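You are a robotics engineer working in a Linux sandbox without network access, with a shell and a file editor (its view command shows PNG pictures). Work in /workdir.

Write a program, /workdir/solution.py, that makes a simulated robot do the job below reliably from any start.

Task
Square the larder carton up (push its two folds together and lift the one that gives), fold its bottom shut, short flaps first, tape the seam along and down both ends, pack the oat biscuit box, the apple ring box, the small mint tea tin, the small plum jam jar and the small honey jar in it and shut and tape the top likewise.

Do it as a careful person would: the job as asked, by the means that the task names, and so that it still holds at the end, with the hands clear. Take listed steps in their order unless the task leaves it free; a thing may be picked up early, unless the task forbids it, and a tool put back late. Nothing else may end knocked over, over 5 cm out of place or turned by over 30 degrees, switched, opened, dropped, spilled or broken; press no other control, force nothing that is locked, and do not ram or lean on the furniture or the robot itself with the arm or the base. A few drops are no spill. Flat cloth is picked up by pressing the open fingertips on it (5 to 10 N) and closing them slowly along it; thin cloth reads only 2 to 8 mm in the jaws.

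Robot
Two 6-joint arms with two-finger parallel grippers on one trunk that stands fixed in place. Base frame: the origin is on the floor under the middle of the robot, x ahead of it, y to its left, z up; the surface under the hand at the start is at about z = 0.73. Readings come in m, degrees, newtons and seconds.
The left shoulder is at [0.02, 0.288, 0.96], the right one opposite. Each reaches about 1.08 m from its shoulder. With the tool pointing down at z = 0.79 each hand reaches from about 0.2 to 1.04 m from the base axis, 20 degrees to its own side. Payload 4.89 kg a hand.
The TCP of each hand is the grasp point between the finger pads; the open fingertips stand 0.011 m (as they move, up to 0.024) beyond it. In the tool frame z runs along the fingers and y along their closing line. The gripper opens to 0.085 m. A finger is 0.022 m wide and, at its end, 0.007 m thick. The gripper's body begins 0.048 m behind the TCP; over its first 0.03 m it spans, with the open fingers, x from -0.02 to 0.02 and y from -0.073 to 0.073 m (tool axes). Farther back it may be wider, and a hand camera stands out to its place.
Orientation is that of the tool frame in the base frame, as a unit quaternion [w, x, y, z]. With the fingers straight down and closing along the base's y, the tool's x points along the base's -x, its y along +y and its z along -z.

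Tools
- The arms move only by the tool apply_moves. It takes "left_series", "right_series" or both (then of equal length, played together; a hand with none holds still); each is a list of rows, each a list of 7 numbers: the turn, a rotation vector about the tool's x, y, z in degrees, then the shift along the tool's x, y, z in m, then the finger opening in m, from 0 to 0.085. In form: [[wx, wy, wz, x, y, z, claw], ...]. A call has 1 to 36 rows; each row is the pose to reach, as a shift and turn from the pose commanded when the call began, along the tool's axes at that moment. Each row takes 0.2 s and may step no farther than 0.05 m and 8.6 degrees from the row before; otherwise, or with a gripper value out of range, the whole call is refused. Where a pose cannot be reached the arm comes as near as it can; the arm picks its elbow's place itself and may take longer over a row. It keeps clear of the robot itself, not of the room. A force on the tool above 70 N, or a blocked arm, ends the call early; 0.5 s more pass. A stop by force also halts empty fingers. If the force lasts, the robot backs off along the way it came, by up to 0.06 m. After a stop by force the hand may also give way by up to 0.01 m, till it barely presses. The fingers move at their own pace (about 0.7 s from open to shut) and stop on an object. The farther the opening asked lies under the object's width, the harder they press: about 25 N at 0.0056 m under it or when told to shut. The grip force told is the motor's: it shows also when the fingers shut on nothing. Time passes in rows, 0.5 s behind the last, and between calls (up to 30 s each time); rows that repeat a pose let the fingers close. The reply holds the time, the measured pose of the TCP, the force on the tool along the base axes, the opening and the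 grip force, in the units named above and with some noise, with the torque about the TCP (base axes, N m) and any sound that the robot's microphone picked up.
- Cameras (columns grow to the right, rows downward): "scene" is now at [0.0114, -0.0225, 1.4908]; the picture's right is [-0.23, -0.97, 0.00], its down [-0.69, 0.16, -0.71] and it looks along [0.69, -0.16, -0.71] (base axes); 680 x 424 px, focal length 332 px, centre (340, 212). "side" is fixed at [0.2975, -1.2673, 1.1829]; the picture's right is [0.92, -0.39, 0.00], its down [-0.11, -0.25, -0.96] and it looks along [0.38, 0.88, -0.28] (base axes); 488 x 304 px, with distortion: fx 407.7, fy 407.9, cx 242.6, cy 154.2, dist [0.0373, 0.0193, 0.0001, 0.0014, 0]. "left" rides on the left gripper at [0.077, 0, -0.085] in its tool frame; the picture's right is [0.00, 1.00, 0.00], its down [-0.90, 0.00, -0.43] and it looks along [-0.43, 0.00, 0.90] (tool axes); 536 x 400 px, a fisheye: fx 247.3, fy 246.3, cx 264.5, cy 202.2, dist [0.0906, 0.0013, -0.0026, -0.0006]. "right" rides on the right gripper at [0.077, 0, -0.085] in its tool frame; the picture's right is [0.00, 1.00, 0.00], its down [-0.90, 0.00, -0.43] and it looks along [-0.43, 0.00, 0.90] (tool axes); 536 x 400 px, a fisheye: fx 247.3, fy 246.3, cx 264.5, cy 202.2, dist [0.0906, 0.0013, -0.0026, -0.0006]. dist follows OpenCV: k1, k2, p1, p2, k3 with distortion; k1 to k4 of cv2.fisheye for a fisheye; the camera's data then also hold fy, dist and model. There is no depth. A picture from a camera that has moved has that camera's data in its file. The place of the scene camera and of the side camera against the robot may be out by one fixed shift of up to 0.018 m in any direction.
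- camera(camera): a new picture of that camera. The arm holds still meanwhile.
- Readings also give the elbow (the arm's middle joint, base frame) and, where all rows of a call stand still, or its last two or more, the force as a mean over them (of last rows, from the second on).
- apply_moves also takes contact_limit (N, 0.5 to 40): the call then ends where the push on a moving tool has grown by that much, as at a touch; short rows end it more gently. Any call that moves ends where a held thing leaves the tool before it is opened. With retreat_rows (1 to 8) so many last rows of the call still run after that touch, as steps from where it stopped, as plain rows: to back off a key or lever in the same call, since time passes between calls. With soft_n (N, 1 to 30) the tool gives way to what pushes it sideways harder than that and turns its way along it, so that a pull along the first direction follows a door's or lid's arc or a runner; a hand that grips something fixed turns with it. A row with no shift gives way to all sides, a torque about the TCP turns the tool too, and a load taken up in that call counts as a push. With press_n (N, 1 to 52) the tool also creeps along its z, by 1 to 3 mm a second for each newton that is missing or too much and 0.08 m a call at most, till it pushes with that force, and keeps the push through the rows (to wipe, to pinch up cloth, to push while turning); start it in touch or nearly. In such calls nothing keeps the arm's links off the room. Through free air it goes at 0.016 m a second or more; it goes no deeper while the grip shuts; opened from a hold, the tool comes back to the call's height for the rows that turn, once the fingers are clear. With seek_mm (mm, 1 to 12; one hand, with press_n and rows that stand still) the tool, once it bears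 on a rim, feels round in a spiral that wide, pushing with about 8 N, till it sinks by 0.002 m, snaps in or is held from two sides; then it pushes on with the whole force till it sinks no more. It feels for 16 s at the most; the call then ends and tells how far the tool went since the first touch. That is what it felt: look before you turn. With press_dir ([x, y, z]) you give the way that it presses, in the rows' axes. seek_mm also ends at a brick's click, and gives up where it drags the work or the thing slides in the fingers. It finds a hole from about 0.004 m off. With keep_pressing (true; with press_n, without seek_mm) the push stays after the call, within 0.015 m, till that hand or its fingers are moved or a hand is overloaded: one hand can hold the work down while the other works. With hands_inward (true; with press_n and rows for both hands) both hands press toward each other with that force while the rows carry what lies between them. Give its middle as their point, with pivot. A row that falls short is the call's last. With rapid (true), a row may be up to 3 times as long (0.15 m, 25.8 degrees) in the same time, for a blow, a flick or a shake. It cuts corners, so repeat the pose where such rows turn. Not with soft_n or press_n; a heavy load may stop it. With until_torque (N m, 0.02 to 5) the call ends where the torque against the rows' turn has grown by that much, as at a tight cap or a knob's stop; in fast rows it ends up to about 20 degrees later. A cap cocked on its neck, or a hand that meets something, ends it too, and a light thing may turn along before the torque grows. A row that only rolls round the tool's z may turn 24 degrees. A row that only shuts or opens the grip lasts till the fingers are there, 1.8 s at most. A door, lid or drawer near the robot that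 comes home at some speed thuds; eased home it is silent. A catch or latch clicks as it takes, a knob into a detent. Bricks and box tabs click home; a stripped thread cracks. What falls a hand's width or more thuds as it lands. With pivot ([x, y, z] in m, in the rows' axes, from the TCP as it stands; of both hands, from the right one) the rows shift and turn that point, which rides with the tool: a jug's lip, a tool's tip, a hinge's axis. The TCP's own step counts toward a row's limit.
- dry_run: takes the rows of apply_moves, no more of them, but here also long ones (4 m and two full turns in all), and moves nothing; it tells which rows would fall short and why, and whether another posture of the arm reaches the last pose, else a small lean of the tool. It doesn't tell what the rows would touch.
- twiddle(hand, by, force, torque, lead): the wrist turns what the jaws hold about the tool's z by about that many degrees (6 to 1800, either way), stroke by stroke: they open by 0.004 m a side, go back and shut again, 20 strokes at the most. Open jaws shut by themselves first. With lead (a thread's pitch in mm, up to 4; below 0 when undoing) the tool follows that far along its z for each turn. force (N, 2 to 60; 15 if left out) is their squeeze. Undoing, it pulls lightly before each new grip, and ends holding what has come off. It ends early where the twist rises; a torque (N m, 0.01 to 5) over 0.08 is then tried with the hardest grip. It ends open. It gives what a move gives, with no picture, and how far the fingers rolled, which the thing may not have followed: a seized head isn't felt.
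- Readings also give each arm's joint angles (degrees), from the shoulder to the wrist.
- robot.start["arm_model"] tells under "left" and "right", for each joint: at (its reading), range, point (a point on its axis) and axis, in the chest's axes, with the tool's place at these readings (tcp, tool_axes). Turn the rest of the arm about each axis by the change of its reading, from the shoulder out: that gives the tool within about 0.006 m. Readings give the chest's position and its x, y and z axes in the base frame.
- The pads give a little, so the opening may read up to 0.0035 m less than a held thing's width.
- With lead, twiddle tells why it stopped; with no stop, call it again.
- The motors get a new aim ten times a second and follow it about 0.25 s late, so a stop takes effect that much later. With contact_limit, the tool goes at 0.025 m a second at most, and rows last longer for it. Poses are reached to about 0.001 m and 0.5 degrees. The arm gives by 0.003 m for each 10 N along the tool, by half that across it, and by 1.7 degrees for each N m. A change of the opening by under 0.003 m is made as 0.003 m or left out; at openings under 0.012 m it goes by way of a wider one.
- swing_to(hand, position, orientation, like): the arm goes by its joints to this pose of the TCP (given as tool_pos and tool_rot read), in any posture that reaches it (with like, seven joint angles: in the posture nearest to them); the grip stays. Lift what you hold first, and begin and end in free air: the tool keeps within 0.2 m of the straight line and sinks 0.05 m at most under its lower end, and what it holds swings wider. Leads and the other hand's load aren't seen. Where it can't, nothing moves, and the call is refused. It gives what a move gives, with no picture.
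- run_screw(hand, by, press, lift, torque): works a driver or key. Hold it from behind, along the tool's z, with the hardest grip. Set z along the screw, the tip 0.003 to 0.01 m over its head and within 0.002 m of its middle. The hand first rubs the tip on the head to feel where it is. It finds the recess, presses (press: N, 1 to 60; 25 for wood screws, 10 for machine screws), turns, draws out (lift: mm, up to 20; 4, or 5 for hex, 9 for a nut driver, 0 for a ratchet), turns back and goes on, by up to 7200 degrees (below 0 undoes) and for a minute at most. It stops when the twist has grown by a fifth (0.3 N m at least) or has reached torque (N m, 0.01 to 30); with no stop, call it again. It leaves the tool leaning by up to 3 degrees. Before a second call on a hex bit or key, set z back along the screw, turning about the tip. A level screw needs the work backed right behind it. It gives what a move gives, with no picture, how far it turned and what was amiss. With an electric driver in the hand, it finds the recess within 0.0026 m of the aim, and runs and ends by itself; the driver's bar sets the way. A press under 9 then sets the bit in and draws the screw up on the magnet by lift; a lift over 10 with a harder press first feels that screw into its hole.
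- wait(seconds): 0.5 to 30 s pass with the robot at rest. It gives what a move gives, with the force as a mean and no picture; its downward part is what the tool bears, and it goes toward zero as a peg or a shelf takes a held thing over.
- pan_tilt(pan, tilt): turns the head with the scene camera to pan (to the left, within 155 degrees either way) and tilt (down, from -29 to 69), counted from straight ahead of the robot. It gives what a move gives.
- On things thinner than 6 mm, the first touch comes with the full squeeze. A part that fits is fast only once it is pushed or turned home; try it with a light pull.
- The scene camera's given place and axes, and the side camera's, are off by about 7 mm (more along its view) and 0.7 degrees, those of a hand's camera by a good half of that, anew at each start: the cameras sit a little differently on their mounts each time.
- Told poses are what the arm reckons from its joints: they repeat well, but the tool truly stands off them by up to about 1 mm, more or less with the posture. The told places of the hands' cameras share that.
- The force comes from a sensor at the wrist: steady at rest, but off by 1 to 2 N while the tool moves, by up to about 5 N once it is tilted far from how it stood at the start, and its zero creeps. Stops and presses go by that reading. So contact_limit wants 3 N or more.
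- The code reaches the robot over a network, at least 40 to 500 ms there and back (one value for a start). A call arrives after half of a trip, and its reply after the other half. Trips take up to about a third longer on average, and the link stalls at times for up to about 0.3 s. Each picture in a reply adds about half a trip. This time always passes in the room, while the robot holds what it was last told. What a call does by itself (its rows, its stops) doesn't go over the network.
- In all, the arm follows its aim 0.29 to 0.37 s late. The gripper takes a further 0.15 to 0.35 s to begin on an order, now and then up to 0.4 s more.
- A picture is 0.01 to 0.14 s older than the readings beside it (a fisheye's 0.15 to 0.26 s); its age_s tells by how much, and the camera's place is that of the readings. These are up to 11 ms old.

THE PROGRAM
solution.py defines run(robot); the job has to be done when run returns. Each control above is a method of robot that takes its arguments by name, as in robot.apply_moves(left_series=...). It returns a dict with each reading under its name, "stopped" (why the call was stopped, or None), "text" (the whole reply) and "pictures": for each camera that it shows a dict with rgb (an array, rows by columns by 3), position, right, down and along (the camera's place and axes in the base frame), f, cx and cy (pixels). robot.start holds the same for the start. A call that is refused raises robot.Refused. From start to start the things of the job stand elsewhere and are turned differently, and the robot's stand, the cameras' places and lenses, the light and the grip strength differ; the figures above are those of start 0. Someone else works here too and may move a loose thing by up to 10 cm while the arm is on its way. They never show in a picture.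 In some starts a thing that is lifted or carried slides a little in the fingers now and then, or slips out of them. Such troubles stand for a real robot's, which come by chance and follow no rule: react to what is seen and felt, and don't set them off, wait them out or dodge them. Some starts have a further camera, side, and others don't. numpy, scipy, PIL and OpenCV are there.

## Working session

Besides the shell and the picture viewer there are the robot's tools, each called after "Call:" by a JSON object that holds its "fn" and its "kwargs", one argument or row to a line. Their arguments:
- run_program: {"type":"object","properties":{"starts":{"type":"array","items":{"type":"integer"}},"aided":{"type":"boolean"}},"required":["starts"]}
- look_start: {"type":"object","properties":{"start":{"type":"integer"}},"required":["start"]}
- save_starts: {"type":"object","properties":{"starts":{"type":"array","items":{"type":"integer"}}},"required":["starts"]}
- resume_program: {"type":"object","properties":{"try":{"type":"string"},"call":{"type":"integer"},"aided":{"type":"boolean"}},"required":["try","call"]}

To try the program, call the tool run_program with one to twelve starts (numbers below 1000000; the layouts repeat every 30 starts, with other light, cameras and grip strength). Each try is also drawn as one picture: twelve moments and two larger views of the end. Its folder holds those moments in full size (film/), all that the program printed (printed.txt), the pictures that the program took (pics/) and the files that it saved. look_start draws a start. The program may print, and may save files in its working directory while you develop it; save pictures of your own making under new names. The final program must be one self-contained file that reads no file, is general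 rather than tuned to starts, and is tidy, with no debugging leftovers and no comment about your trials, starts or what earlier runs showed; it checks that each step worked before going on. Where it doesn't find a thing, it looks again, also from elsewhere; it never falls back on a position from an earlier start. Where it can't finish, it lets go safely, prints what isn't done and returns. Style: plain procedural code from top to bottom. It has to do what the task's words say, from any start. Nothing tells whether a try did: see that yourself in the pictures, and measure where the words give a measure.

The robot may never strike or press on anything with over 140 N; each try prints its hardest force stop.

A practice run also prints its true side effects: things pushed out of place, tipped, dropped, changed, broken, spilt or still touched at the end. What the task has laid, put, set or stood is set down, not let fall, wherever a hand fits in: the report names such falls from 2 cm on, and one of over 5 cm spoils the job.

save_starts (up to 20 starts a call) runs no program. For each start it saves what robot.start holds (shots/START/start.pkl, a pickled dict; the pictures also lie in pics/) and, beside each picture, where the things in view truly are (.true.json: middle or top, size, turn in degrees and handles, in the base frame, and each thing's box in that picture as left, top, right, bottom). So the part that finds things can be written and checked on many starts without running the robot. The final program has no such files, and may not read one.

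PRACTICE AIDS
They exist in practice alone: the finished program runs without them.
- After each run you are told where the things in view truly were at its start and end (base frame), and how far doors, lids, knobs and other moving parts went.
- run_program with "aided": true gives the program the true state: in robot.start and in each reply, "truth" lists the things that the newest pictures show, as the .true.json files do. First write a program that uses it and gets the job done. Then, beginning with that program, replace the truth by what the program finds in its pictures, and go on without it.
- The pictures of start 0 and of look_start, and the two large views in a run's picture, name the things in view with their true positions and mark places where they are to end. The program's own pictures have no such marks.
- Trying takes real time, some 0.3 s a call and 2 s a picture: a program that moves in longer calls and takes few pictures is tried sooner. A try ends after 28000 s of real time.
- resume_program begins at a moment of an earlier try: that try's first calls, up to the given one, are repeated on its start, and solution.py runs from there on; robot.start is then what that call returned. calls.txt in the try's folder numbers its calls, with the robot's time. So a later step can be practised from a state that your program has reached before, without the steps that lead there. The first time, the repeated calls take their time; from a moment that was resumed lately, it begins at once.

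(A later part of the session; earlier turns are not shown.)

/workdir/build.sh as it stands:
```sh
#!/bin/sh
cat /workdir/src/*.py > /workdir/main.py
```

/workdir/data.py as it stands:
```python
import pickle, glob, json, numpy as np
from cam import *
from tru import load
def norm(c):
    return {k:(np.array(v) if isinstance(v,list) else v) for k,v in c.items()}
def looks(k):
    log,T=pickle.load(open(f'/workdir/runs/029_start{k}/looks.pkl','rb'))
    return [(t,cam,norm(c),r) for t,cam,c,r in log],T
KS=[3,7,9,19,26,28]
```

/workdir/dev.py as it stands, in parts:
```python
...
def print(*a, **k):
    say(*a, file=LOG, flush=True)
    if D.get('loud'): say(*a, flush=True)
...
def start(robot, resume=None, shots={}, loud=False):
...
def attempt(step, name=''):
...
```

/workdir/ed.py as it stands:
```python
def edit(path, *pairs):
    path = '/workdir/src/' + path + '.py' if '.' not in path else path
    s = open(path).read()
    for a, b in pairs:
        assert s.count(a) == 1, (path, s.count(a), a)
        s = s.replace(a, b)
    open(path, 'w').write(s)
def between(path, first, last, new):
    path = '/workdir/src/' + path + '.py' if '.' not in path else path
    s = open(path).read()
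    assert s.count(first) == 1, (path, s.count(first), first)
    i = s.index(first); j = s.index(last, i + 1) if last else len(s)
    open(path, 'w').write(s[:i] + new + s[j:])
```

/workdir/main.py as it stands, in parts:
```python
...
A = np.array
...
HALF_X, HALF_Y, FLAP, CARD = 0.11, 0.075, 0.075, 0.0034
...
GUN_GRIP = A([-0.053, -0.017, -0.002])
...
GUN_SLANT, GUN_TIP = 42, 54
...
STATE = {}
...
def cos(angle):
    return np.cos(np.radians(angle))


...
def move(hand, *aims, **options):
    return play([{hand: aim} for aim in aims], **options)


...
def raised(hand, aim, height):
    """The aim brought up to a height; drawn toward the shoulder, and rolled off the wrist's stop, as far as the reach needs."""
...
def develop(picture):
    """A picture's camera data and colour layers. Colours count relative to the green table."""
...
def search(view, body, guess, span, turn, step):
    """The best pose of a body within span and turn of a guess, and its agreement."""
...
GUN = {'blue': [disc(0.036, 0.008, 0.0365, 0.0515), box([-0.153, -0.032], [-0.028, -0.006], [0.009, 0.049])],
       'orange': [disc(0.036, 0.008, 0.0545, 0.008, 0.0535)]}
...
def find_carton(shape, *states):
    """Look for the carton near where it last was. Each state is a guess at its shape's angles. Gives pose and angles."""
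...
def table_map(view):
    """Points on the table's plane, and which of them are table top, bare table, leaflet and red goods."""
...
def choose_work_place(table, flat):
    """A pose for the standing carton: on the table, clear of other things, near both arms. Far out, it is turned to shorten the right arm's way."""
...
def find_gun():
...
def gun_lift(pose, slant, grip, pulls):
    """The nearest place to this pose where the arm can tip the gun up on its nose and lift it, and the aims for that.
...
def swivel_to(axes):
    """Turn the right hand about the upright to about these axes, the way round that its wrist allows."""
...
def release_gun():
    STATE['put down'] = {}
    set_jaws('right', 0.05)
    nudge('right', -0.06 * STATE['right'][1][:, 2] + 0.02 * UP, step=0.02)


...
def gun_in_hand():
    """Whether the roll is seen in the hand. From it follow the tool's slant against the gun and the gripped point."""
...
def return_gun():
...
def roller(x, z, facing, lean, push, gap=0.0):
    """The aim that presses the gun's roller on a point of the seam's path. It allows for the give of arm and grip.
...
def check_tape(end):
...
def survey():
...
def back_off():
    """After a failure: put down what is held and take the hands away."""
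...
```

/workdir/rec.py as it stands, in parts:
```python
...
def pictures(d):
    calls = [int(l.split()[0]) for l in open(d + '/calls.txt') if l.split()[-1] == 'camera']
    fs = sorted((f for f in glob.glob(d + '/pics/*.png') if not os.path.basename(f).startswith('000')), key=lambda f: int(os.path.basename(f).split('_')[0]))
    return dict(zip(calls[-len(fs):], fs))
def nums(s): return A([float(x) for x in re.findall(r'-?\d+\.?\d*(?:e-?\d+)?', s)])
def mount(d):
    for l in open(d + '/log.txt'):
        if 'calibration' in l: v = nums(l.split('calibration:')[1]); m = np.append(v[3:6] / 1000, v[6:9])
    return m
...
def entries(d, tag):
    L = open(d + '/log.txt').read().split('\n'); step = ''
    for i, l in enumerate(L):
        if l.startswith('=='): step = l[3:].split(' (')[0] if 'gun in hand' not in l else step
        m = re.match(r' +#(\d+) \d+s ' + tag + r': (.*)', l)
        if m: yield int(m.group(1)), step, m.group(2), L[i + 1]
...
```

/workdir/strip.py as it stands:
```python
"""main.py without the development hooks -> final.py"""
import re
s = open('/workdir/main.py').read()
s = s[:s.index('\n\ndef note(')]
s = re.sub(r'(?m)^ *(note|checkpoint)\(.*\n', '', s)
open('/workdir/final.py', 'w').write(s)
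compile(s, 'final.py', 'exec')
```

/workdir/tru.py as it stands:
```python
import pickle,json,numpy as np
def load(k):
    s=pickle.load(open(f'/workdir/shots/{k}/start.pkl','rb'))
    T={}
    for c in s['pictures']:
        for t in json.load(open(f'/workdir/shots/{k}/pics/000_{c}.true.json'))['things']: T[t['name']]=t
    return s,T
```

```bash
cd /workdir; grep -n 'GUN' src/a_base.py src/b_sight.py src/c_find.py src/d_carton.py src/f_pack.py | cut -c1-220; grep -n -A32 '^def search' main.py; grep -n -A22 '^def find_on_table' main.py; grep -n -A16 '^def look' main.py; cat rec.py | head -40
```

```text
src/a_base.py:31:GUN_MIDDLE = 0.029
src/a_base.py:32:GUN_GRIP = A([-0.053, -0.017, -0.002])
src/a_base.py:33:GUN_NOSE = A([0.153, -0.051, -0.029])
src/a_base.py:36:GUN_SLANT, GUN_TIP = 42, 54
src/b_sight.py:177:GUN = {'blue': [disc(0.036, 0.008, 0.0365, 0.0515), box([-0.153, -0.032], [-0.028, -0.006], [0.009, 0.049])],
383:def search(view, body, guess, span, turn, step):
384-    """The best pose of a body within span and turn of a guess, and its agreement."""
385-    pose = A(guess, float)
386-    corners = corners_of(body)
387-    size = np.hypot(corners[:, 0], corners[:, 1]).max()
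388-    pixel = np.linalg.norm(placed(corners, pose).mean(0) - view['eye']) / view['focal'][0]
389-    for _ in range(2):
390-        line = np.arange(-span, span + step / 2, step)
391-        shifts = box(line, line, [0])
392-        yaws = pose[2] + np.linspace(-turn, turn, 2 * int(np.radians(turn) * size / step / 1.5 + 0.5) + 1)
393-        scores = A([agreement(view, body, [*pose[:2], yaw], max(1.5, step / pixel), 40, shifts[:, None]) for yaw in yaws])
394-        i, j = np.unravel_index(scores.argmax(), scores.shape)
395-        pose = np.append(pose[:2] + shifts[j, :2], yaws[i])
396-        span, turn, step = 2 * step, min(turn, np.degrees(3 * step / size)), step / 2
397-    pose = polish(lambda p: agreement(view, body, p, 1.5), pose, [0.002, 0.002, np.degrees(0.002 / size)])
398-    return pose, agreement(view, body, pose)
399-
400-
401-# ---------------------------------------------------------------- the things' shapes
402-
403-def box(xs, ys, zs):
404-    return np.stack(np.meshgrid(xs, ys, zs, indexing='ij'), -1).reshape(-1, 3).astype(float)
405-
406-
407-def slab(half_x, half_y, *heights):
408-    return box([-half_x, half_x], [-half_y, half_y], heights)
409-
410-
411-def disc(x, y, radius, *heights):
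412-    return A([[x + radius * cos(angle), y + radius * sin(angle), z] for angle in range(0, 360, 15) for z in heights])
413-
414-
415-def corners_of(body):
539:def find_on_table(name, body, yaw, turn):
540-    for view in scene_views():
541-        poses = [search(view, body, [0.8, y, yaw], 0.3, turn, 0.012) for y in (-0.6, -0.1)]
542-        pose, score = max(poses, key=lambda found: found[1])
543-        if score > 0.55:
544-            return pose
545-    raise Failed(f'the {name} is not to be seen')
546-
547-
548-def fit_carton(view, shape, angles):
549-    fit = np.append(search(view, shape(*angles), STATE['carton'], 0.12, 24, 0.008)[0], angles)
550-    for gap in (10, 5, 2):
551-        fit = polish(lambda v: agreement(view, shape(*v[3:]), v, gap, 60) - 1e-5 * np.sum((v[3:] - angles) ** 2),
552-                     fit, gap * A([8e-4, 8e-4, 0.3] + [1] * len(angles)))
553-    return agreement(view, shape(*fit[3:]), fit), fit
554-
555-
556-def find_carton(shape, *states):
557-    """Look for the carton near where it last was. Each state is a guess at its shape's angles. Gives pose and angles."""
558-    states = states or [()]
559-    corners = corners_of(shape(*states[0]))
560-    top = corners[:, 2].max()
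561-    for swivel in (35, -80, 150):
317:def look(hand, target, height, swivel=35):
318-    """Bring a hand's camera over a point, as nearly as the arm reaches, and take a picture."""
319-    out = level(target - BASE[hand])
320-
321-    def aim(pull):
322-        eye = target + UP * height - out * pull
323-        axes = frame(target - eye, rot(UP, -swivel * np.sign(BASE[hand][1])) @ out) @ rot(Y, 10)
324-        return eye - axes @ CAMERA_IN_TOOL, axes, OPEN
325-    travel(hand, first_in_reach(hand, map(aim, np.arange(0, 0.5, 0.02)), lambda a: [a]))
326-    return snap(hand)
327-
328-
329-def pixels(view, points):
330-    seen = (points - view['eye']).astype(np.float32) @ view['axes'].astype(np.float32)
331-    if view['fisheye'] is None:
332-        scale = 1 / np.maximum(seen[..., 2], 1e-3)
333-    else:
--
1258:def look_at_goods(names):
1259-    """Find the first of these goods in the middle of a picture: where it last was, or else in widening rings."""
1260-    last = STATE['last seen'][names[0]]
1261-    rings = [last + radius * rot(UP, angle) @ X for radius in (0.17, 0.36) for angle in range(0, 360, 60)]
1262-    for spot, swivel in [(last, 35), (last, -80)] + [(spot, 35) for spot in rings if distance_to(STATE['table']['top'], spot) < 0.02]:
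1263-        for _ in range(2):
1264-            thing = glance_at_goods(names, spot, swivel)
1265-            if thing is None:
1266-                break
1267-            if thing['score'] > (0.62 if thing['coloured'] else 0.75) and apart(thing, {'pose': spot}) < 0.05:
1268-                return thing
1269-            spot = thing['pose']
1270-    raise Failed(f'the {names[0]} is not to be seen')
1271-
1272-
1273-def room(hand, aim, name):
1274-    """The least gap from the hand and the arm to the table, the carton, the leaflet and the goods but this one."""
"""Offline access to the pictures and log of a run."""
import glob, json, os, re, numpy as np
from PIL import Image
import main as M
A = np.array
def pictures(d):
    calls = [int(l.split()[0]) for l in open(d + '/calls.txt') if l.split()[-1] == 'camera']
    fs = sorted((f for f in glob.glob(d + '/pics/*.png') if not os.path.basename(f).startswith('000')), key=lambda f: int(os.path.basename(f).split('_')[0]))
    return dict(zip(calls[-len(fs):], fs))
def nums(s): return A([float(x) for x in re.findall(r'-?\d+\.?\d*(?:e-?\d+)?', s)])
def mount(d):
    for l in open(d + '/log.txt'):
        if 'calibration' in l: v = nums(l.split('calibration:')[1]); m = np.append(v[3:6] / 1000, v[6:9])
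    return m
def view(f, m=np.zeros(6)):
    p = json.load(open(f[:-4] + '.json')); p['rgb'] = np.array(Image.open(f).convert('RGB'))
    return dict(M.remounted(M.develop(p), m), rgb=p['rgb'])
def entries(d, tag):
    L = open(d + '/log.txt').read().split('\n'); step = ''
    for i, l in enumerate(L):
        if l.startswith('=='): step = l[3:].split(' (')[0] if 'gun in hand' not in l else step
        m = re.match(r' +#(\d+) \d+s ' + tag + r': (.*)', l)
        if m: yield int(m.group(1)), step, m.group(2), L[i + 1]
def survey(d):
    """Redo the survey from a run's pictures; gives STATE's parts."""
    import pickle
    P = [f for _, f in sorted(pictures(d).items())]
    class R:
        i = 0
        def camera(self, camera):
            f = P[R.i]; R.i += 1; assert camera in f, (camera, f)
            p = json.load(open(f[:-4] + '.json')); p['rgb'] = np.array(Image.open(f).convert('RGB')); return {'pictures': {camera: p}}
        def pan_tilt(self, **k): pass
    M.STATE.update({'robot': R(), 'goods': {}, 'scene shift': np.zeros(3), 'mount': {c: np.zeros(6) for c in ('scene', 'left', 'right')}})
    park, look = M.park, M.look
    M.park = lambda *a: None; M.look = lambda h, *a: M.snap(h)
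    try: M.survey()
    finally: M.park, M.look = park, look
    return {k: v for k, v in M.STATE.items() if k != 'robot'}
```

```bash
cd /workdir; cat > /tmp/e1.py <<'E'
import sys; sys.path.insert(0,'/workdir')
from ed import edit, between
edit('e_tape',
("search(view, GUN, guess, 0.12, 40, 0.006)", "search(view, GUN, guess, 0.12, 180, 0.006)"),
('''def slide_gun(pose, place):
    """Slide the lying gun to a place and turn it as it lay there."""
    def way(choice):
''','''def slide_gun_back():
    """Slide a fallen gun to its place and turn it as it lay there."""
    pose, place = find_gun(), STATE['gun place']

    def way(choice):
'''),
("for slant in (0, 15, -12) for twist", "for slant in (0, 15, -12, 30, 42) for twist"),
('''    release_gun()
    STATE['gun'] = place


def take_gun():
    """Pick the gun up. If it has fallen and lies otherwise than before, it is first brought back to its place."""
    pose = find_gun()
    place = STATE.get('gun place', pose)
    if cos(pose[2] - place[2]) < cos(25) or np.linalg.norm(pose[:2] - place[:2]) > 0.08:
        slide_gun(pose, place)
        pose = find_gun()
''','''    STATE['gun'], STATE['gun offset'] = STATE.pop('gun place'), np.zeros(3)
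    release_gun()


def take_gun():
    pose = find_gun()
'''),
("    STATE.setdefault('gun place', pose + STATE['gun offset'])\n", "    STATE['gun place'] = pose + STATE['gun offset']\n"),
('''def tape(end):
    pose = find_carton(''','''def tape(end):
    if 'gun place' in STATE:
        slide_gun_back()
        if (end, 'near') in STATE['tabs']:
            return check_tape(end)
    pose = find_carton('''))
E
python /tmp/e1.py; ./build.sh
cat > t_gunfull.py <<'E'
import rec, main as M, numpy as np, time, glob
for d in ['runs/067_start%d'%k for k in (1,9,12,16,26,28)]+sorted(glob.glob('runs/063_start*'))[:6]:
    P=rec.pictures(d); m=rec.mount(d)
    for n,step,text,nxt in rec.entries(d,'gun'):
        v=rec.nums(text); 
        if n not in P: continue
        view=rec.view(P[n],m); t=time.process_time()
        p,s=M.search(view,M.GUN,[v[0]+0.02,v[1]-0.02,v[2]],0.12,180,0.006)
        print(d[5:],n,v.round(3),'->',p.round(3),round(s,2),'%.1fs'%(time.process_time()-t),nxt.strip()[:60] if 'truth blue' in nxt else '')
E
python t_gunfull.py 2>&1 | cut -c1-190; grep -n -A14 '^def start\|^def attempt' dev.py
```

```text
067_start1 15 [ 0.902 -0.551 -2.6    0.919] -> [ 0.902 -0.551 -2.584] 0.92 3.6s truth blue tape gun [0.904, -0.55, 0.759] -4.0
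067_start1 30 [ 0.902 -0.552 -1.2    0.916] -> [ 0.902 -0.552 -1.148] 0.92 3.7s truth blue tape gun [0.904, -0.551, 0.759] -2.0
067_start1 43 [  0.783  -0.589 -31.1     0.182] -> [  0.733  -0.556 -27.836] 0.31 3.7s truth blue tape gun [0.743, -0.558, 0.771] -9.0
067_start1 47 [  0.792  -0.555 -11.1     0.221] -> [  0.769  -0.579 -27.063] 0.24 3.7s truth blue tape gun [0.743, -0.558, 0.771] -9.0
067_start1 51 [  0.782  -0.554 -10.6     0.229] -> [  0.782  -0.554 -10.447] 0.23 3.7s truth blue tape gun [0.743, -0.558, 0.771] -9.0
067_start1 55 [  0.775  -0.555 -14.6     0.198] -> [  0.739  -0.555 -17.14 ] 0.2 3.8s truth blue tape gun [0.743, -0.558, 0.771] -9.0
067_start1 62 [  0.783  -0.589 -31.1     0.183] -> [  0.734  -0.556 -27.04 ] 0.3 3.7s truth blue tape gun [0.743, -0.558, 0.771] -9.0
067_start1 66 [  0.792  -0.554 -11.3     0.221] -> [  0.769  -0.579 -26.842] 0.24 3.7s truth blue tape gun [0.743, -0.558, 0.771] -9.0
067_start1 70 [  0.782  -0.555 -10.9     0.226] -> [  0.782  -0.555 -10.913] 0.23 3.6s truth blue tape gun [0.743, -0.558, 0.771] -9.0
067_start1 74 [  0.769  -0.585 -27.7     0.235] -> [  0.774  -0.556 -12.085] 0.21 3.6s truth blue tape gun [0.743, -0.558, 0.771] -9.0
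067_start9 15 [ 0.756 -0.555 -0.261  0.937] -> [ 0.756 -0.555 -0.274] 0.94 3.7s truth blue tape gun [0.756, -0.555, 0.759] 0.0
067_start9 30 [ 0.756 -0.556 -0.442  0.94 ] -> [ 0.756 -0.556 -0.458] 0.94 3.8s truth blue tape gun [0.757, -0.556, 0.759] 0.0
067_start9 43 [  0.636  -0.53  -33.3     0.127] -> [  0.61   -0.55  -58.692] 0.32 3.8s truth blue tape gun [0.616, -0.556, 0.771] -35.0
067_start9 56 [  0.643  -0.531 -32.3     0.116] -> [  0.61   -0.55  -58.616] 0.31 3.5s truth blue tape gun [0.616, -0.556, 0.771] -35.0
067_start12 15 [ 0.776 -0.684 -0.527  0.932] -> [ 0.776 -0.684 -0.533] 0.93 3.3s truth blue tape gun [0.775, -0.685, 0.759] 0.0
067_start12 30 [ 0.777 -0.684 -0.55   0.935] -> [ 0.777 -0.684 -0.541] 0.93 3.4s truth blue tape gun [0.776, -0.685, 0.759] 0.0
067_start12 42 [ 0.79  -0.787 25.6    0.877] -> [ 0.79  -0.787 25.661] 0.88 3.4s truth blue tape gun [0.792, -0.787, 0.759] 26.0
067_start12 45 [ 0.793 -0.784 25.     0.938] -> [ 0.793 -0.784 24.972] 0.94 3.4s truth blue tape gun [0.792, -0.787, 0.759] 26.0
067_start12 53 [ 0.775 -0.684 -1.2    0.929] -> [ 0.775 -0.684 -1.175] 0.93 3.7s truth blue tape gun [0.774, -0.684, 0.759] -1.0
067_start12 69 [  0.755  -0.67  -45.5     0.719] -> [   0.799   -0.656 -124.301] 0.98 3.6s truth blue tape gun [0.798, -0.653, 0.759] -123.0
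067_start16 15 [ 0.826 -0.535  0.535  0.94 ] -> [ 0.826 -0.535  0.485] 0.94 3.3s truth blue tape gun [0.825, -0.535, 0.759] 0.0
067_start16 30 [ 0.829 -0.536  1.2    0.937] -> [ 0.829 -0.536  1.194] 0.94 2.7s truth blue tape gun [0.828, -0.536, 0.759] 1.0
067_start16 42 [ 0.707 -0.438 41.9    0.164] -> [  0.667  -0.399 -33.657] 0.25 2.6s truth blue tape gun [0.676, -0.413, 0.771] -30.0
067_start16 55 [ 0.707 -0.439 41.4    0.165] -> [  0.666  -0.4   -34.955] 0.25 2.5s truth blue tape gun [0.676, -0.413, 0.771] -30.0
067_start26 15 [  0.943  -0.709 -13.4     0.941] -> [  0.943  -0.709 -13.479] 0.94 2.6s truth blue tape gun [0.942, -0.709, 0.759] -14.0
067_start26 32 [  0.945  -0.711 -12.3     0.946] -> [  0.945  -0.711 -12.294] 0.95 2.5s truth blue tape gun [0.944, -0.711, 0.759] -13.0
067_start26 45 [ 0.831 -0.735 14.9    0.948] -> [ 0.831 -0.735 14.903] 0.95 2.7s truth blue tape gun [0.833, -0.735, 0.759] 14.0
067_start26 48 [ 0.834 -0.733 14.9    0.946] -> [ 0.834 -0.733 14.891] 0.95 2.5s truth blue tape gun [0.833, -0.735, 0.759] 14.0
067_start26 56 [  0.942  -0.708 -11.3     0.946] -> [  0.942  -0.708 -11.29 ] 0.95 2.6s truth blue tape gun [0.942, -0.708, 0.759] -12.0
067_start26 72 [  0.822  -0.603 -41.2     0.697] -> [   0.892   -0.621 -192.482] 0.81 3.0s truth blue tape gun [0.895, -0.618, 0.763] 167.0
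067_start26 75 [  0.835  -0.592 -64.7     0.684] -> [   0.895   -0.621 -191.777] 0.94 3.0s truth blue tape gun [0.895, -0.618, 0.763] 167.0
067_start28 15 [ 1.    -0.458 60.5    0.932] -> [ 1.042 -0.459 60.484] 0.93 3.2s truth blue tape gun [1.044, -0.459, 0.759] 60.0
067_start28 30 [ 1.    -0.459 58.     0.935] -> [ 1.042 -0.459 58.001] 0.93 3.1s truth blue tape gun [1.043, -0.459, 0.759] 57.0
067_start28 42 [ 0.951 -0.582 33.7    0.715] -> [ 0.968 -0.591 63.453] 0.83 3.1s truth blue tape gun [0.967, -0.59, 0.759] 60.0
067_start28 45 [ 0.966 -0.587 61.8    0.856] -> [ 0.965 -0.587 59.826] 0.84 3.0s truth blue tape gun [0.967, -0.59, 0.759] 60.0
067_start28 52 [ 0.966 -0.59  60.5    0.935] -> [ 0.966 -0.59  60.461] 0.93 3.1s truth blue tape gun [0.967, -0.59, 0.759] 60.0
86:def start(robot, resume=None, shots={}, loud=False):
87-    D['loud'] = loud
88-    M.begin(Proxy(robot)) if not resume else None
89-    D['shots'] = shots
90-    if resume:
91-        run, n = resume
92-        state, D['n'], D['k'], kw = pickle.load(open(glob.glob(f'/workdir/runs/{run}*/state_{n}.pkl')[0], 'rb'))
93-        STATE.update({'heard': '', 'put down': {}, 'tabs': set(), 'push': 43, 'shoves': [], 'goods': {}, 'gun offset': np.zeros(3), **state}, robot=Proxy(robot), reply=robot.start)
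94-        return kw
95-
96-def steps(until=None):
97-    while D['k'] < len(M.STEPS):
98-        name, step = M.STEPS[D['k']]
99-        checkpoint(name)
100-        if name == until: return
--
109:def attempt(step, name=''):
110-    try:
111-        step()
112-        return True
113-    except Exception as e:
114-        at = ' '.join(f'{f.name}:{f.lineno}' for f in traceback.extract_tb(e.__traceback__)[1:])
115-        print(f"FAILED at #{D['n']} {name}: {e!r} @{at}")
116-        if not D.get('loud'): say(f"#{D['n']} {name}: {str(e)[:90]}")
117-        for c in ('scene', 'left', 'right'):
118-            Image.fromarray(STATE['robot'].camera(camera=c)['pictures'][c]['rgb']).save(f"o_{D['n']:03d}_fail_{c}.png")
119-        print('     truth', hinges())
120-M.print = print
121-
122-def where(tag, *hands):
123-    for h in hands or ('left', 'right'):
```

```bash
cd /workdir; cat > exp_gunback.py <<'E'
import sys
sys.path.insert(0, '/workdir')
import dev, main as M
from main import *

def run(robot):
    dev.start(robot)
    M.back_off()
    M.survey()
    STATE['carton'] = STATE['work']
    STATE['gun place'] = min((A([0.776, -0.684, -0.5]), A([0.943, -0.709, -13.4]), A([1.042, -0.459, 60.0])), key=lambda p: np.linalg.norm(p[:2] - STATE['gun'][:2]) + 0.0)
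    if abs(STATE['gun'][1] + 0.62) < 0.02: STATE['gun place'] = A([0.943, -0.709, -13.4])
    if STATE['gun'][0] > 0.95: STATE['gun place'] = A([1.042, -0.459, 60.0])
    STATE['gun'] = STATE['gun place']
    def carry():
        if 'gun place' in STATE: M.slide_gun_back()
        M.take_gun()
        STATE['taping'], STATE['path shift'] = (STATE['work'], 'bottom'), np.zeros(3)
        over, hanging, _ = M.roller(HALF_X, 0, 90, 0, 0, 0.04)
        M.swivel_to(hanging)
        M.move('right', M.raised('right', (STATE['right'][0], hanging, 0.0), over[2]), step=0.02, hold=2)
        dev.print('in hand', M.gun_in_hand())
        M.return_gun()
    for i in range(3):
        if dev.attempt(carry, 'carry'): break
        M.back_off()
    M.find_gun()
E
cp exp_gunback.py solution.py
```

```text
(no output)
```

Call:
{"fn": "resume_program", "kwargs": {
  "try": "067_start12",
  "call": 62,
  "aided": true
}}

```text
start 12: the program ran to its end; ended at 368 s after 39 calls; force stops 0; side effects: none; picture: runs/068_start12/film.png
truly, at the start (base frame, m): larder carton middle [0.74, -0.285, 0.732], turned -90.0 degrees; oat biscuit box middle [0.73, -0.061, 0.761], turned -105.0 degrees; larder carton inside top [0.695, -0.285, 0.808], turned -90.0 degrees; apple ring box middle [0.823, -0.062, 0.765], turned -105.0 degrees; small mint tea tin middle [0.757, 0.04, 0.774], turned -105.0 degrees; small plum jam jar middle [0.666, 0.049, 0.771], turned -105.0 degrees; small honey jar middle [0.642, -0.044, 0.771], turned -105.0 degrees; larder goods board middle [0.741, -0.02, 0.735], turned -105.0 degrees; larder carton back bottom flap middle [0.651, -0.435, 0.741], turned to 0.0 degrees (shut 90.0, open 0.0); larder carton right bottom flap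 middle [0.655, -0.47, 0.734], turned to -0.0 degrees (shut 90.0, open 0.0); larder carton back wall middle [0.74, -0.435, 0.741], turned to 178.0 degrees (shut 90.0, open 0.0); larder carton front bottom flap middle [0.651, -0.285, 0.732], turned to 0.0 degrees (shut 90.0, open 0.0); larder carton left bottom flap middle [0.655, -0.25, 0.738], turned to 0.0 degrees (shut 90.0, open 0.0); larder carton back top flap middle [0.829, -0.435, 0.741], turned to 0.0 degrees (shut 90.0, open 0.0); larder carton left wall middle [0.74, -0.25, 0.738], turned to 2.0 degrees (shut 90.0, open 0.0); larder carton front top flap middle [0.829, -0.285, 0.732], turned to 0.0 degrees (shut 90.0, open 0.0)
truly, at the end (base frame, m): larder carton middle [0.733, -0.285, 0.732], turned -88.0 degrees; oat biscuit box middle [0.73, -0.061, 0.761], turned -105.0 degrees; larder carton inside top [0.688, -0.287, 0.809], turned -88.0 degrees; apple ring box middle [0.823, -0.062, 0.765], turned -105.0 degrees; small mint tea tin middle [0.757, 0.04, 0.774], turned -105.0 degrees; small plum jam jar middle [0.666, 0.049, 0.771], turned -105.0 degrees; small honey jar middle [0.642, -0.044, 0.771], turned -105.0 degrees; blue tape gun middle [0.773, -0.684, 0.759], turned 1.0 degrees; larder carton right wall middle [0.739, -0.47, 0.734], turned to 2.0 degrees (shut 90.0, open 0.0); larder carton right bottom flap middle [0.654, -0.473, 0.734], turned to 0.3 degrees (shut 90.0, open 0.0); larder carton back wall middle [0.738, -0.435, 0.741], turned to 178.0 degrees (shut 90.0, open 0.0); larder carton right top flap middle [0.824, -0.467, 0.734], turned to -0.1 degrees (shut 90.0, open 0.0); larder carton back bottom flap middle [0.649, -0.438, 0.741], turned to -0.2 degrees (shut 90.0, open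 0.0); larder carton back top flap middle [0.826, -0.432, 0.74], turned to 0.5 degrees (shut 90.0, open 0.0)
truly, parts that move: larder carton back bottom flap turns from 90 (shut) to 0 (open) degrees: 0 at the start, -0.2 to 0 on the way, -0.2 at the end; larder carton right bottom flap turns from 90 (shut) to 0 (open) degrees: -0 at the start, -0 to 0.4 on the way, 0.3 at the end; larder carton back wall turns from 90 (shut) to 0 (open) degrees: 178 at the start, 178 to 178 on the way, 178 at the end; larder carton front bottom flap turns from 90 (shut) to 0 (open) degrees: 0 at the start, 0 to 0.3 on the way, 0.3 at the end; larder carton left bottom flap turns from 90 (shut) to 0 (open) degrees: 0 at the start, -0.1 to 0 on the way, -0.1 at the end; larder carton back top flap turns from 90 (shut) to 0 (open) degrees: 0 at the start, 0 to 0.5 on the way, 0.5 at the end; larder carton left wall turns from 90 (shut) to 0 (open) degrees: 2 at the start, 2 to 2 on the way, 2 at the end; larder carton front top flap turns from 90 (shut) to 0 (open) degrees: 0 at the start, 0 to 0.2 on the way, 0.2 at the end
```

Call:
{"fn": "resume_program", "kwargs": {
  "try": "067_start26",
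  "call": 66,
  "aided": true
}}

```text
start 26: the program ran to its end; ended at 435 s after 44 calls; force stops 0; side effects: none; picture: runs/069_start26/film.png
truly, at the start (base frame, m): larder carton middle [0.858, -0.316, 0.732], turned -89.0 degrees; oat biscuit box middle [0.916, 0.046, 0.761], turned -178.0 degrees; larder carton inside top [0.813, -0.317, 0.808], turned -89.0 degrees; apple ring box middle [0.941, -0.043, 0.765], turned -178.0 degrees; small mint tea tin middle [1.019, 0.05, 0.774], turned -178.0 degrees; small plum jam jar middle [1.002, 0.139, 0.771], turned -178.0 degrees; small honey jar middle [0.906, 0.135, 0.771], turned -178.0 degrees; larder carton back bottom flap middle [0.77, -0.467, 0.741], turned to 0.0 degrees (shut 90.0, open 0.0); larder carton right bottom flap middle [0.775, -0.502, 0.734], turned to -0.0 degrees (shut 90.0, open 0.0); larder carton front bottom flap middle [0.769, -0.317, 0.732], turned to 0.0 degrees (shut 90.0, open 0.0); larder carton back wall middle [0.859, -0.466, 0.741], turned to 178.0 degrees (shut 90.0, open 0.0); larder carton right wall middle [0.86, -0.501, 0.734], turned to 2.0 degrees (shut 90.0, open 0.0); larder carton left bottom flap middle [0.772, -0.282, 0.738], turned to 0.0 degrees (shut 90.0, open 0.0); larder carton left wall middle [0.857, -0.281, 0.738], turned to 2.0 degrees (shut 90.0, open 0.0); larder carton back top flap middle [0.948, -0.465, 0.741], turned to 0.0 degrees (shut 90.0, open 0.0); larder carton right top flap middle [0.945, -0.5, 0.734], turned to -0.0 degrees (shut 90.0, open 0.0)
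truly, at the end (base frame, m): larder carton middle [0.858, -0.313, 0.732], turned -90.0 degrees; oat biscuit box middle [0.916, 0.046, 0.761], turned -178.0 degrees; larder carton inside top [0.813, -0.313, 0.808], turned -90.0 degrees; apple ring box middle [0.941, -0.043, 0.765], turned -178.0 degrees; small mint tea tin middle [1.019, 0.05, 0.774], turned -178.0 degrees; small plum jam jar middle [1.002, 0.139, 0.771], turned -178.0 degrees; small honey jar middle [0.906, 0.135, 0.771], turned -178.0 degrees; blue tape gun middle [0.938, -0.707, 0.759], turned -12.0 degrees; larder carton right wall middle [0.857, -0.498, 0.734], turned to 2.0 degrees (shut 90.0, open 0.0); larder carton right top flap middle [0.942, -0.498, 0.734], turned to 0.2 degrees (shut 90.0, open 0.0); larder carton right bottom flap middle [0.772, -0.498, 0.734], turned to 0.0 degrees (shut 90.0, open 0.0); larder carton back wall middle [0.857, -0.463, 0.741], turned to 178.0 degrees (shut 90.0, open 0.0); larder carton back top flap middle [0.946, -0.463, 0.741], turned to 0.1 degrees (shut 90.0, open 0.0); larder carton back bottom flap middle [0.768, -0.463, 0.741], turned to 0.4 degrees (shut 90.0, open 0.0)
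truly, parts that move: larder carton back bottom flap turns from 90 (shut) to 0 (open) degrees: 0 at the start, 0 to 0.4 on the way, 0.4 at the end; larder carton right bottom flap turns from 90 (shut) to 0 (open) degrees: -0 at the start, -0 to 0.1 on the way, 0 at the end; larder carton front bottom flap turns from 90 (shut) to 0 (open) degrees: 0 at the start, 0 to 0.1 on the way, 0.1 at the end; larder carton back wall turns from 90 (shut) to 0 (open) degrees: 178 at the start, 178 to 178 on the way, 178 at the end; larder carton right wall turns from 90 (shut) to 0 (open) degrees: 2 at the start, 2 to 2 on the way, 2 at the end; larder carton left bottom flap turns from 90 (shut) to 0 (open) degrees: 0 at the start, 0 to 0.1 on the way, 0.1 at the end; larder carton left wall turns from 90 (shut) to 0 (open) degrees: 2 at the start, 2 to 2 on the way, 2 at the end; larder carton back top flap turns from 90 (shut) to 0 (open) degrees: 0 at the start, 0 to 0.1 on the way, 0.1 at the end
```

Call:
{"fn": "resume_program", "kwargs": {
  "try": "067_start28",
  "call": 45,
  "aided": true
}}

```text
start 28: the program ran to its end; ended at 267 s after 41 calls; force stops 0; side effects: none; picture: runs/070_start28/film.png
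truly, at the start (base frame, m): larder carton middle [0.706, -0.169, 0.732], turned -30.0 degrees; oat biscuit box middle [0.575, 0.062, 0.761], turned -53.0 degrees; larder carton inside top [0.684, -0.207, 0.808], turned -30.0 degrees; apple ring box middle [0.634, 0.133, 0.765], turned -53.0 degrees; small mint tea tin middle [0.513, 0.145, 0.774], turned -53.0 degrees; small plum jam jar middle [0.449, 0.08, 0.771], turned -53.0 degrees; small honey jar middle [0.507, 0.003, 0.771], turned -53.0 degrees; larder carton left bottom flap middle [0.633, -0.225, 0.738], turned to 0.0 degrees (shut 90.0, open 0.0); larder carton front bottom flap middle [0.662, -0.246, 0.732], turned to 0.0 degrees (shut 90.0, open 0.0); larder carton back bottom flap middle [0.792, -0.32, 0.741], turned to 0.0 degrees (shut 90.0, open 0.0); larder carton left wall middle [0.675, -0.151, 0.738], turned to 2.0 degrees (shut 90.0, open 0.0); larder goods board middle [0.55, 0.095, 0.735], turned -53.0 degrees; larder carton back wall middle [0.836, -0.243, 0.741], turned to 178.0 degrees (shut 90.0, open 0.0); larder carton right bottom flap middle [0.824, -0.334, 0.734], turned to -0.0 degrees (shut 90.0, open 0.0); larder carton left top flap middle [0.717, -0.077, 0.738], turned to 0.0 degrees (shut 90.0, open 0.0); larder carton front top flap middle [0.75, -0.092, 0.732], turned to 0.0 degrees (shut 90.0, open 0.0)
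truly, at the end (base frame, m): larder carton middle [0.706, -0.169, 0.732], turned -30.0 degrees; oat biscuit box middle [0.575, 0.062, 0.761], turned -53.0 degrees; larder carton inside top [0.684, -0.207, 0.808], turned -30.0 degrees; apple ring box middle [0.634, 0.133, 0.765], turned -53.0 degrees; small mint tea tin middle [0.513, 0.145, 0.774], turned -53.0 degrees; small plum jam jar middle [0.449, 0.08, 0.771], turned -53.0 degrees; small honey jar middle [0.507, 0.003, 0.771], turned -53.0 degrees; blue tape gun middle [0.967, -0.59, 0.759], turned 60.0 degrees; larder carton right bottom flap middle [0.824, -0.334, 0.734], turned to -0.0 degrees (shut 90.0, open 0.0); larder carton back bottom flap middle [0.792, -0.32, 0.741], turned to 0.0 degrees (shut 90.0, open 0.0); larder carton right wall middle [0.867, -0.261, 0.734], turned to 2.0 degrees (shut 90.0, open 0.0); larder carton back wall middle [0.836, -0.243, 0.741], turned to 178.0 degrees (shut 90.0, open 0.0)
truly, parts that move: larder carton left bottom flap turns from 90 (shut) to 0 (open) degrees: 0 at the start, 0 to 0 on the way, 0 at the end; larder carton front bottom flap turns from 90 (shut) to 0 (open) degrees: 0 at the start, 0 to 0 on the way, 0 at the end; larder carton back bottom flap turns from 90 (shut) to 0 (open) degrees: 0 at the start, 0 to 0 on the way, 0 at the end; larder carton left wall turns from 90 (shut) to 0 (open) degrees: 2 at the start, 2 to 2 on the way, 2 at the end; larder carton back wall turns from 90 (shut) to 0 (open) degrees: 178 at the start, 178 to 178 on the way, 178 at the end; larder carton right bottom flap turns from 90 (shut) to 0 (open) degrees: -0 at the start, -0 to -0 on the way, -0 at the end; larder carton left top flap turns from 90 (shut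) to 0 (open) degrees: 0 at the start, 0 to 0 on the way, 0 at the end; larder carton front top flap turns from 90 (shut) to 0 (open) degrees: 0 at the start, 0 to 0 on the way, 0 at the end
#20 carry: the right hand cannot reach
#27 carry: the right hand cannot reach
#34 carry: the right hand cannot reach
```

```bash
cd /workdir; cat > /tmp/e1.py <<'E'
import sys; sys.path.insert(0,'/workdir')
from ed import edit, between
edit('e_tape',
("    pose, place = find_gun(), STATE['gun place']\n", "    pose, place = find_gun(), gun_lift(STATE['gun place'], GUN_SLANT, GUN_GRIP, (0.01, 0.02, 0.03))[0]\n"),
("STATE['gun'], STATE['gun offset'] = STATE.pop('gun place'), np.zeros(3)\n", "STATE['gun'], STATE['gun offset'] = place, STATE.pop('gun place') - place\n"))
E
python /tmp/e1.py; ./build.sh
cat > t_slide.py <<'E'
"""Reach of the slide for fallen guns."""
import numpy as np, main as M, pickle, collections
from tru import load
from data import norm
C=pickle.load(open('coarse.pkl','rb')); A=np.array; S=M.STATE; rng=np.random.default_rng(0)
M.move=lambda *a,**k:None; M.grip_gun=lambda *a:None; M.release_gun=lambda:None
bad=collections.Counter(); n=0
for k in range(30):
    s,T=load(k); t=M.table_map(M.develop(norm(s['pictures']['scene']))); w=M.choose_work_place(t,C[k][0])
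    for i in range(10):
        g=C[k][1]; f=g+rng.normal(0,1,3)*[0.05,0.05,30 if i%2 else 100]; n+=1
        if k in (28,26,7): f[0]-=0.08
        S.clear(); S.update({'carton':w,'gun place':g}); M.find_gun=lambda:f
        try: M.slide_gun_back()
        except M.Failed as e: bad[k,tuple(g.round(2))]+=1
print(n,sum(bad.values())); [print(b,v) for b,v in bad.items()]
E
python t_slide.py | sed 's/np.float64//g'
```

```text
300 5
(21, ((0.9), (-0.5), (-19.2))) 1
(22, ((0.89), (-0.62), (-7.42))) 1
(28, ((1.04), (-0.45), (61.36))) 3
```

```bash
cd /workdir; python strip.py; cp final.py solution.py; wc -l solution.py; python -m pyflakes solution.py 2>&1 | head; grep -nE 'note\(|checkpoint|open\(|pickle|truth' solution.py | head; rm -rf src_071; cp -r src src_071
```

```text
1514 solution.py
python3.13: No module named pyflakes
1471:def lower_and_open(hand):
```

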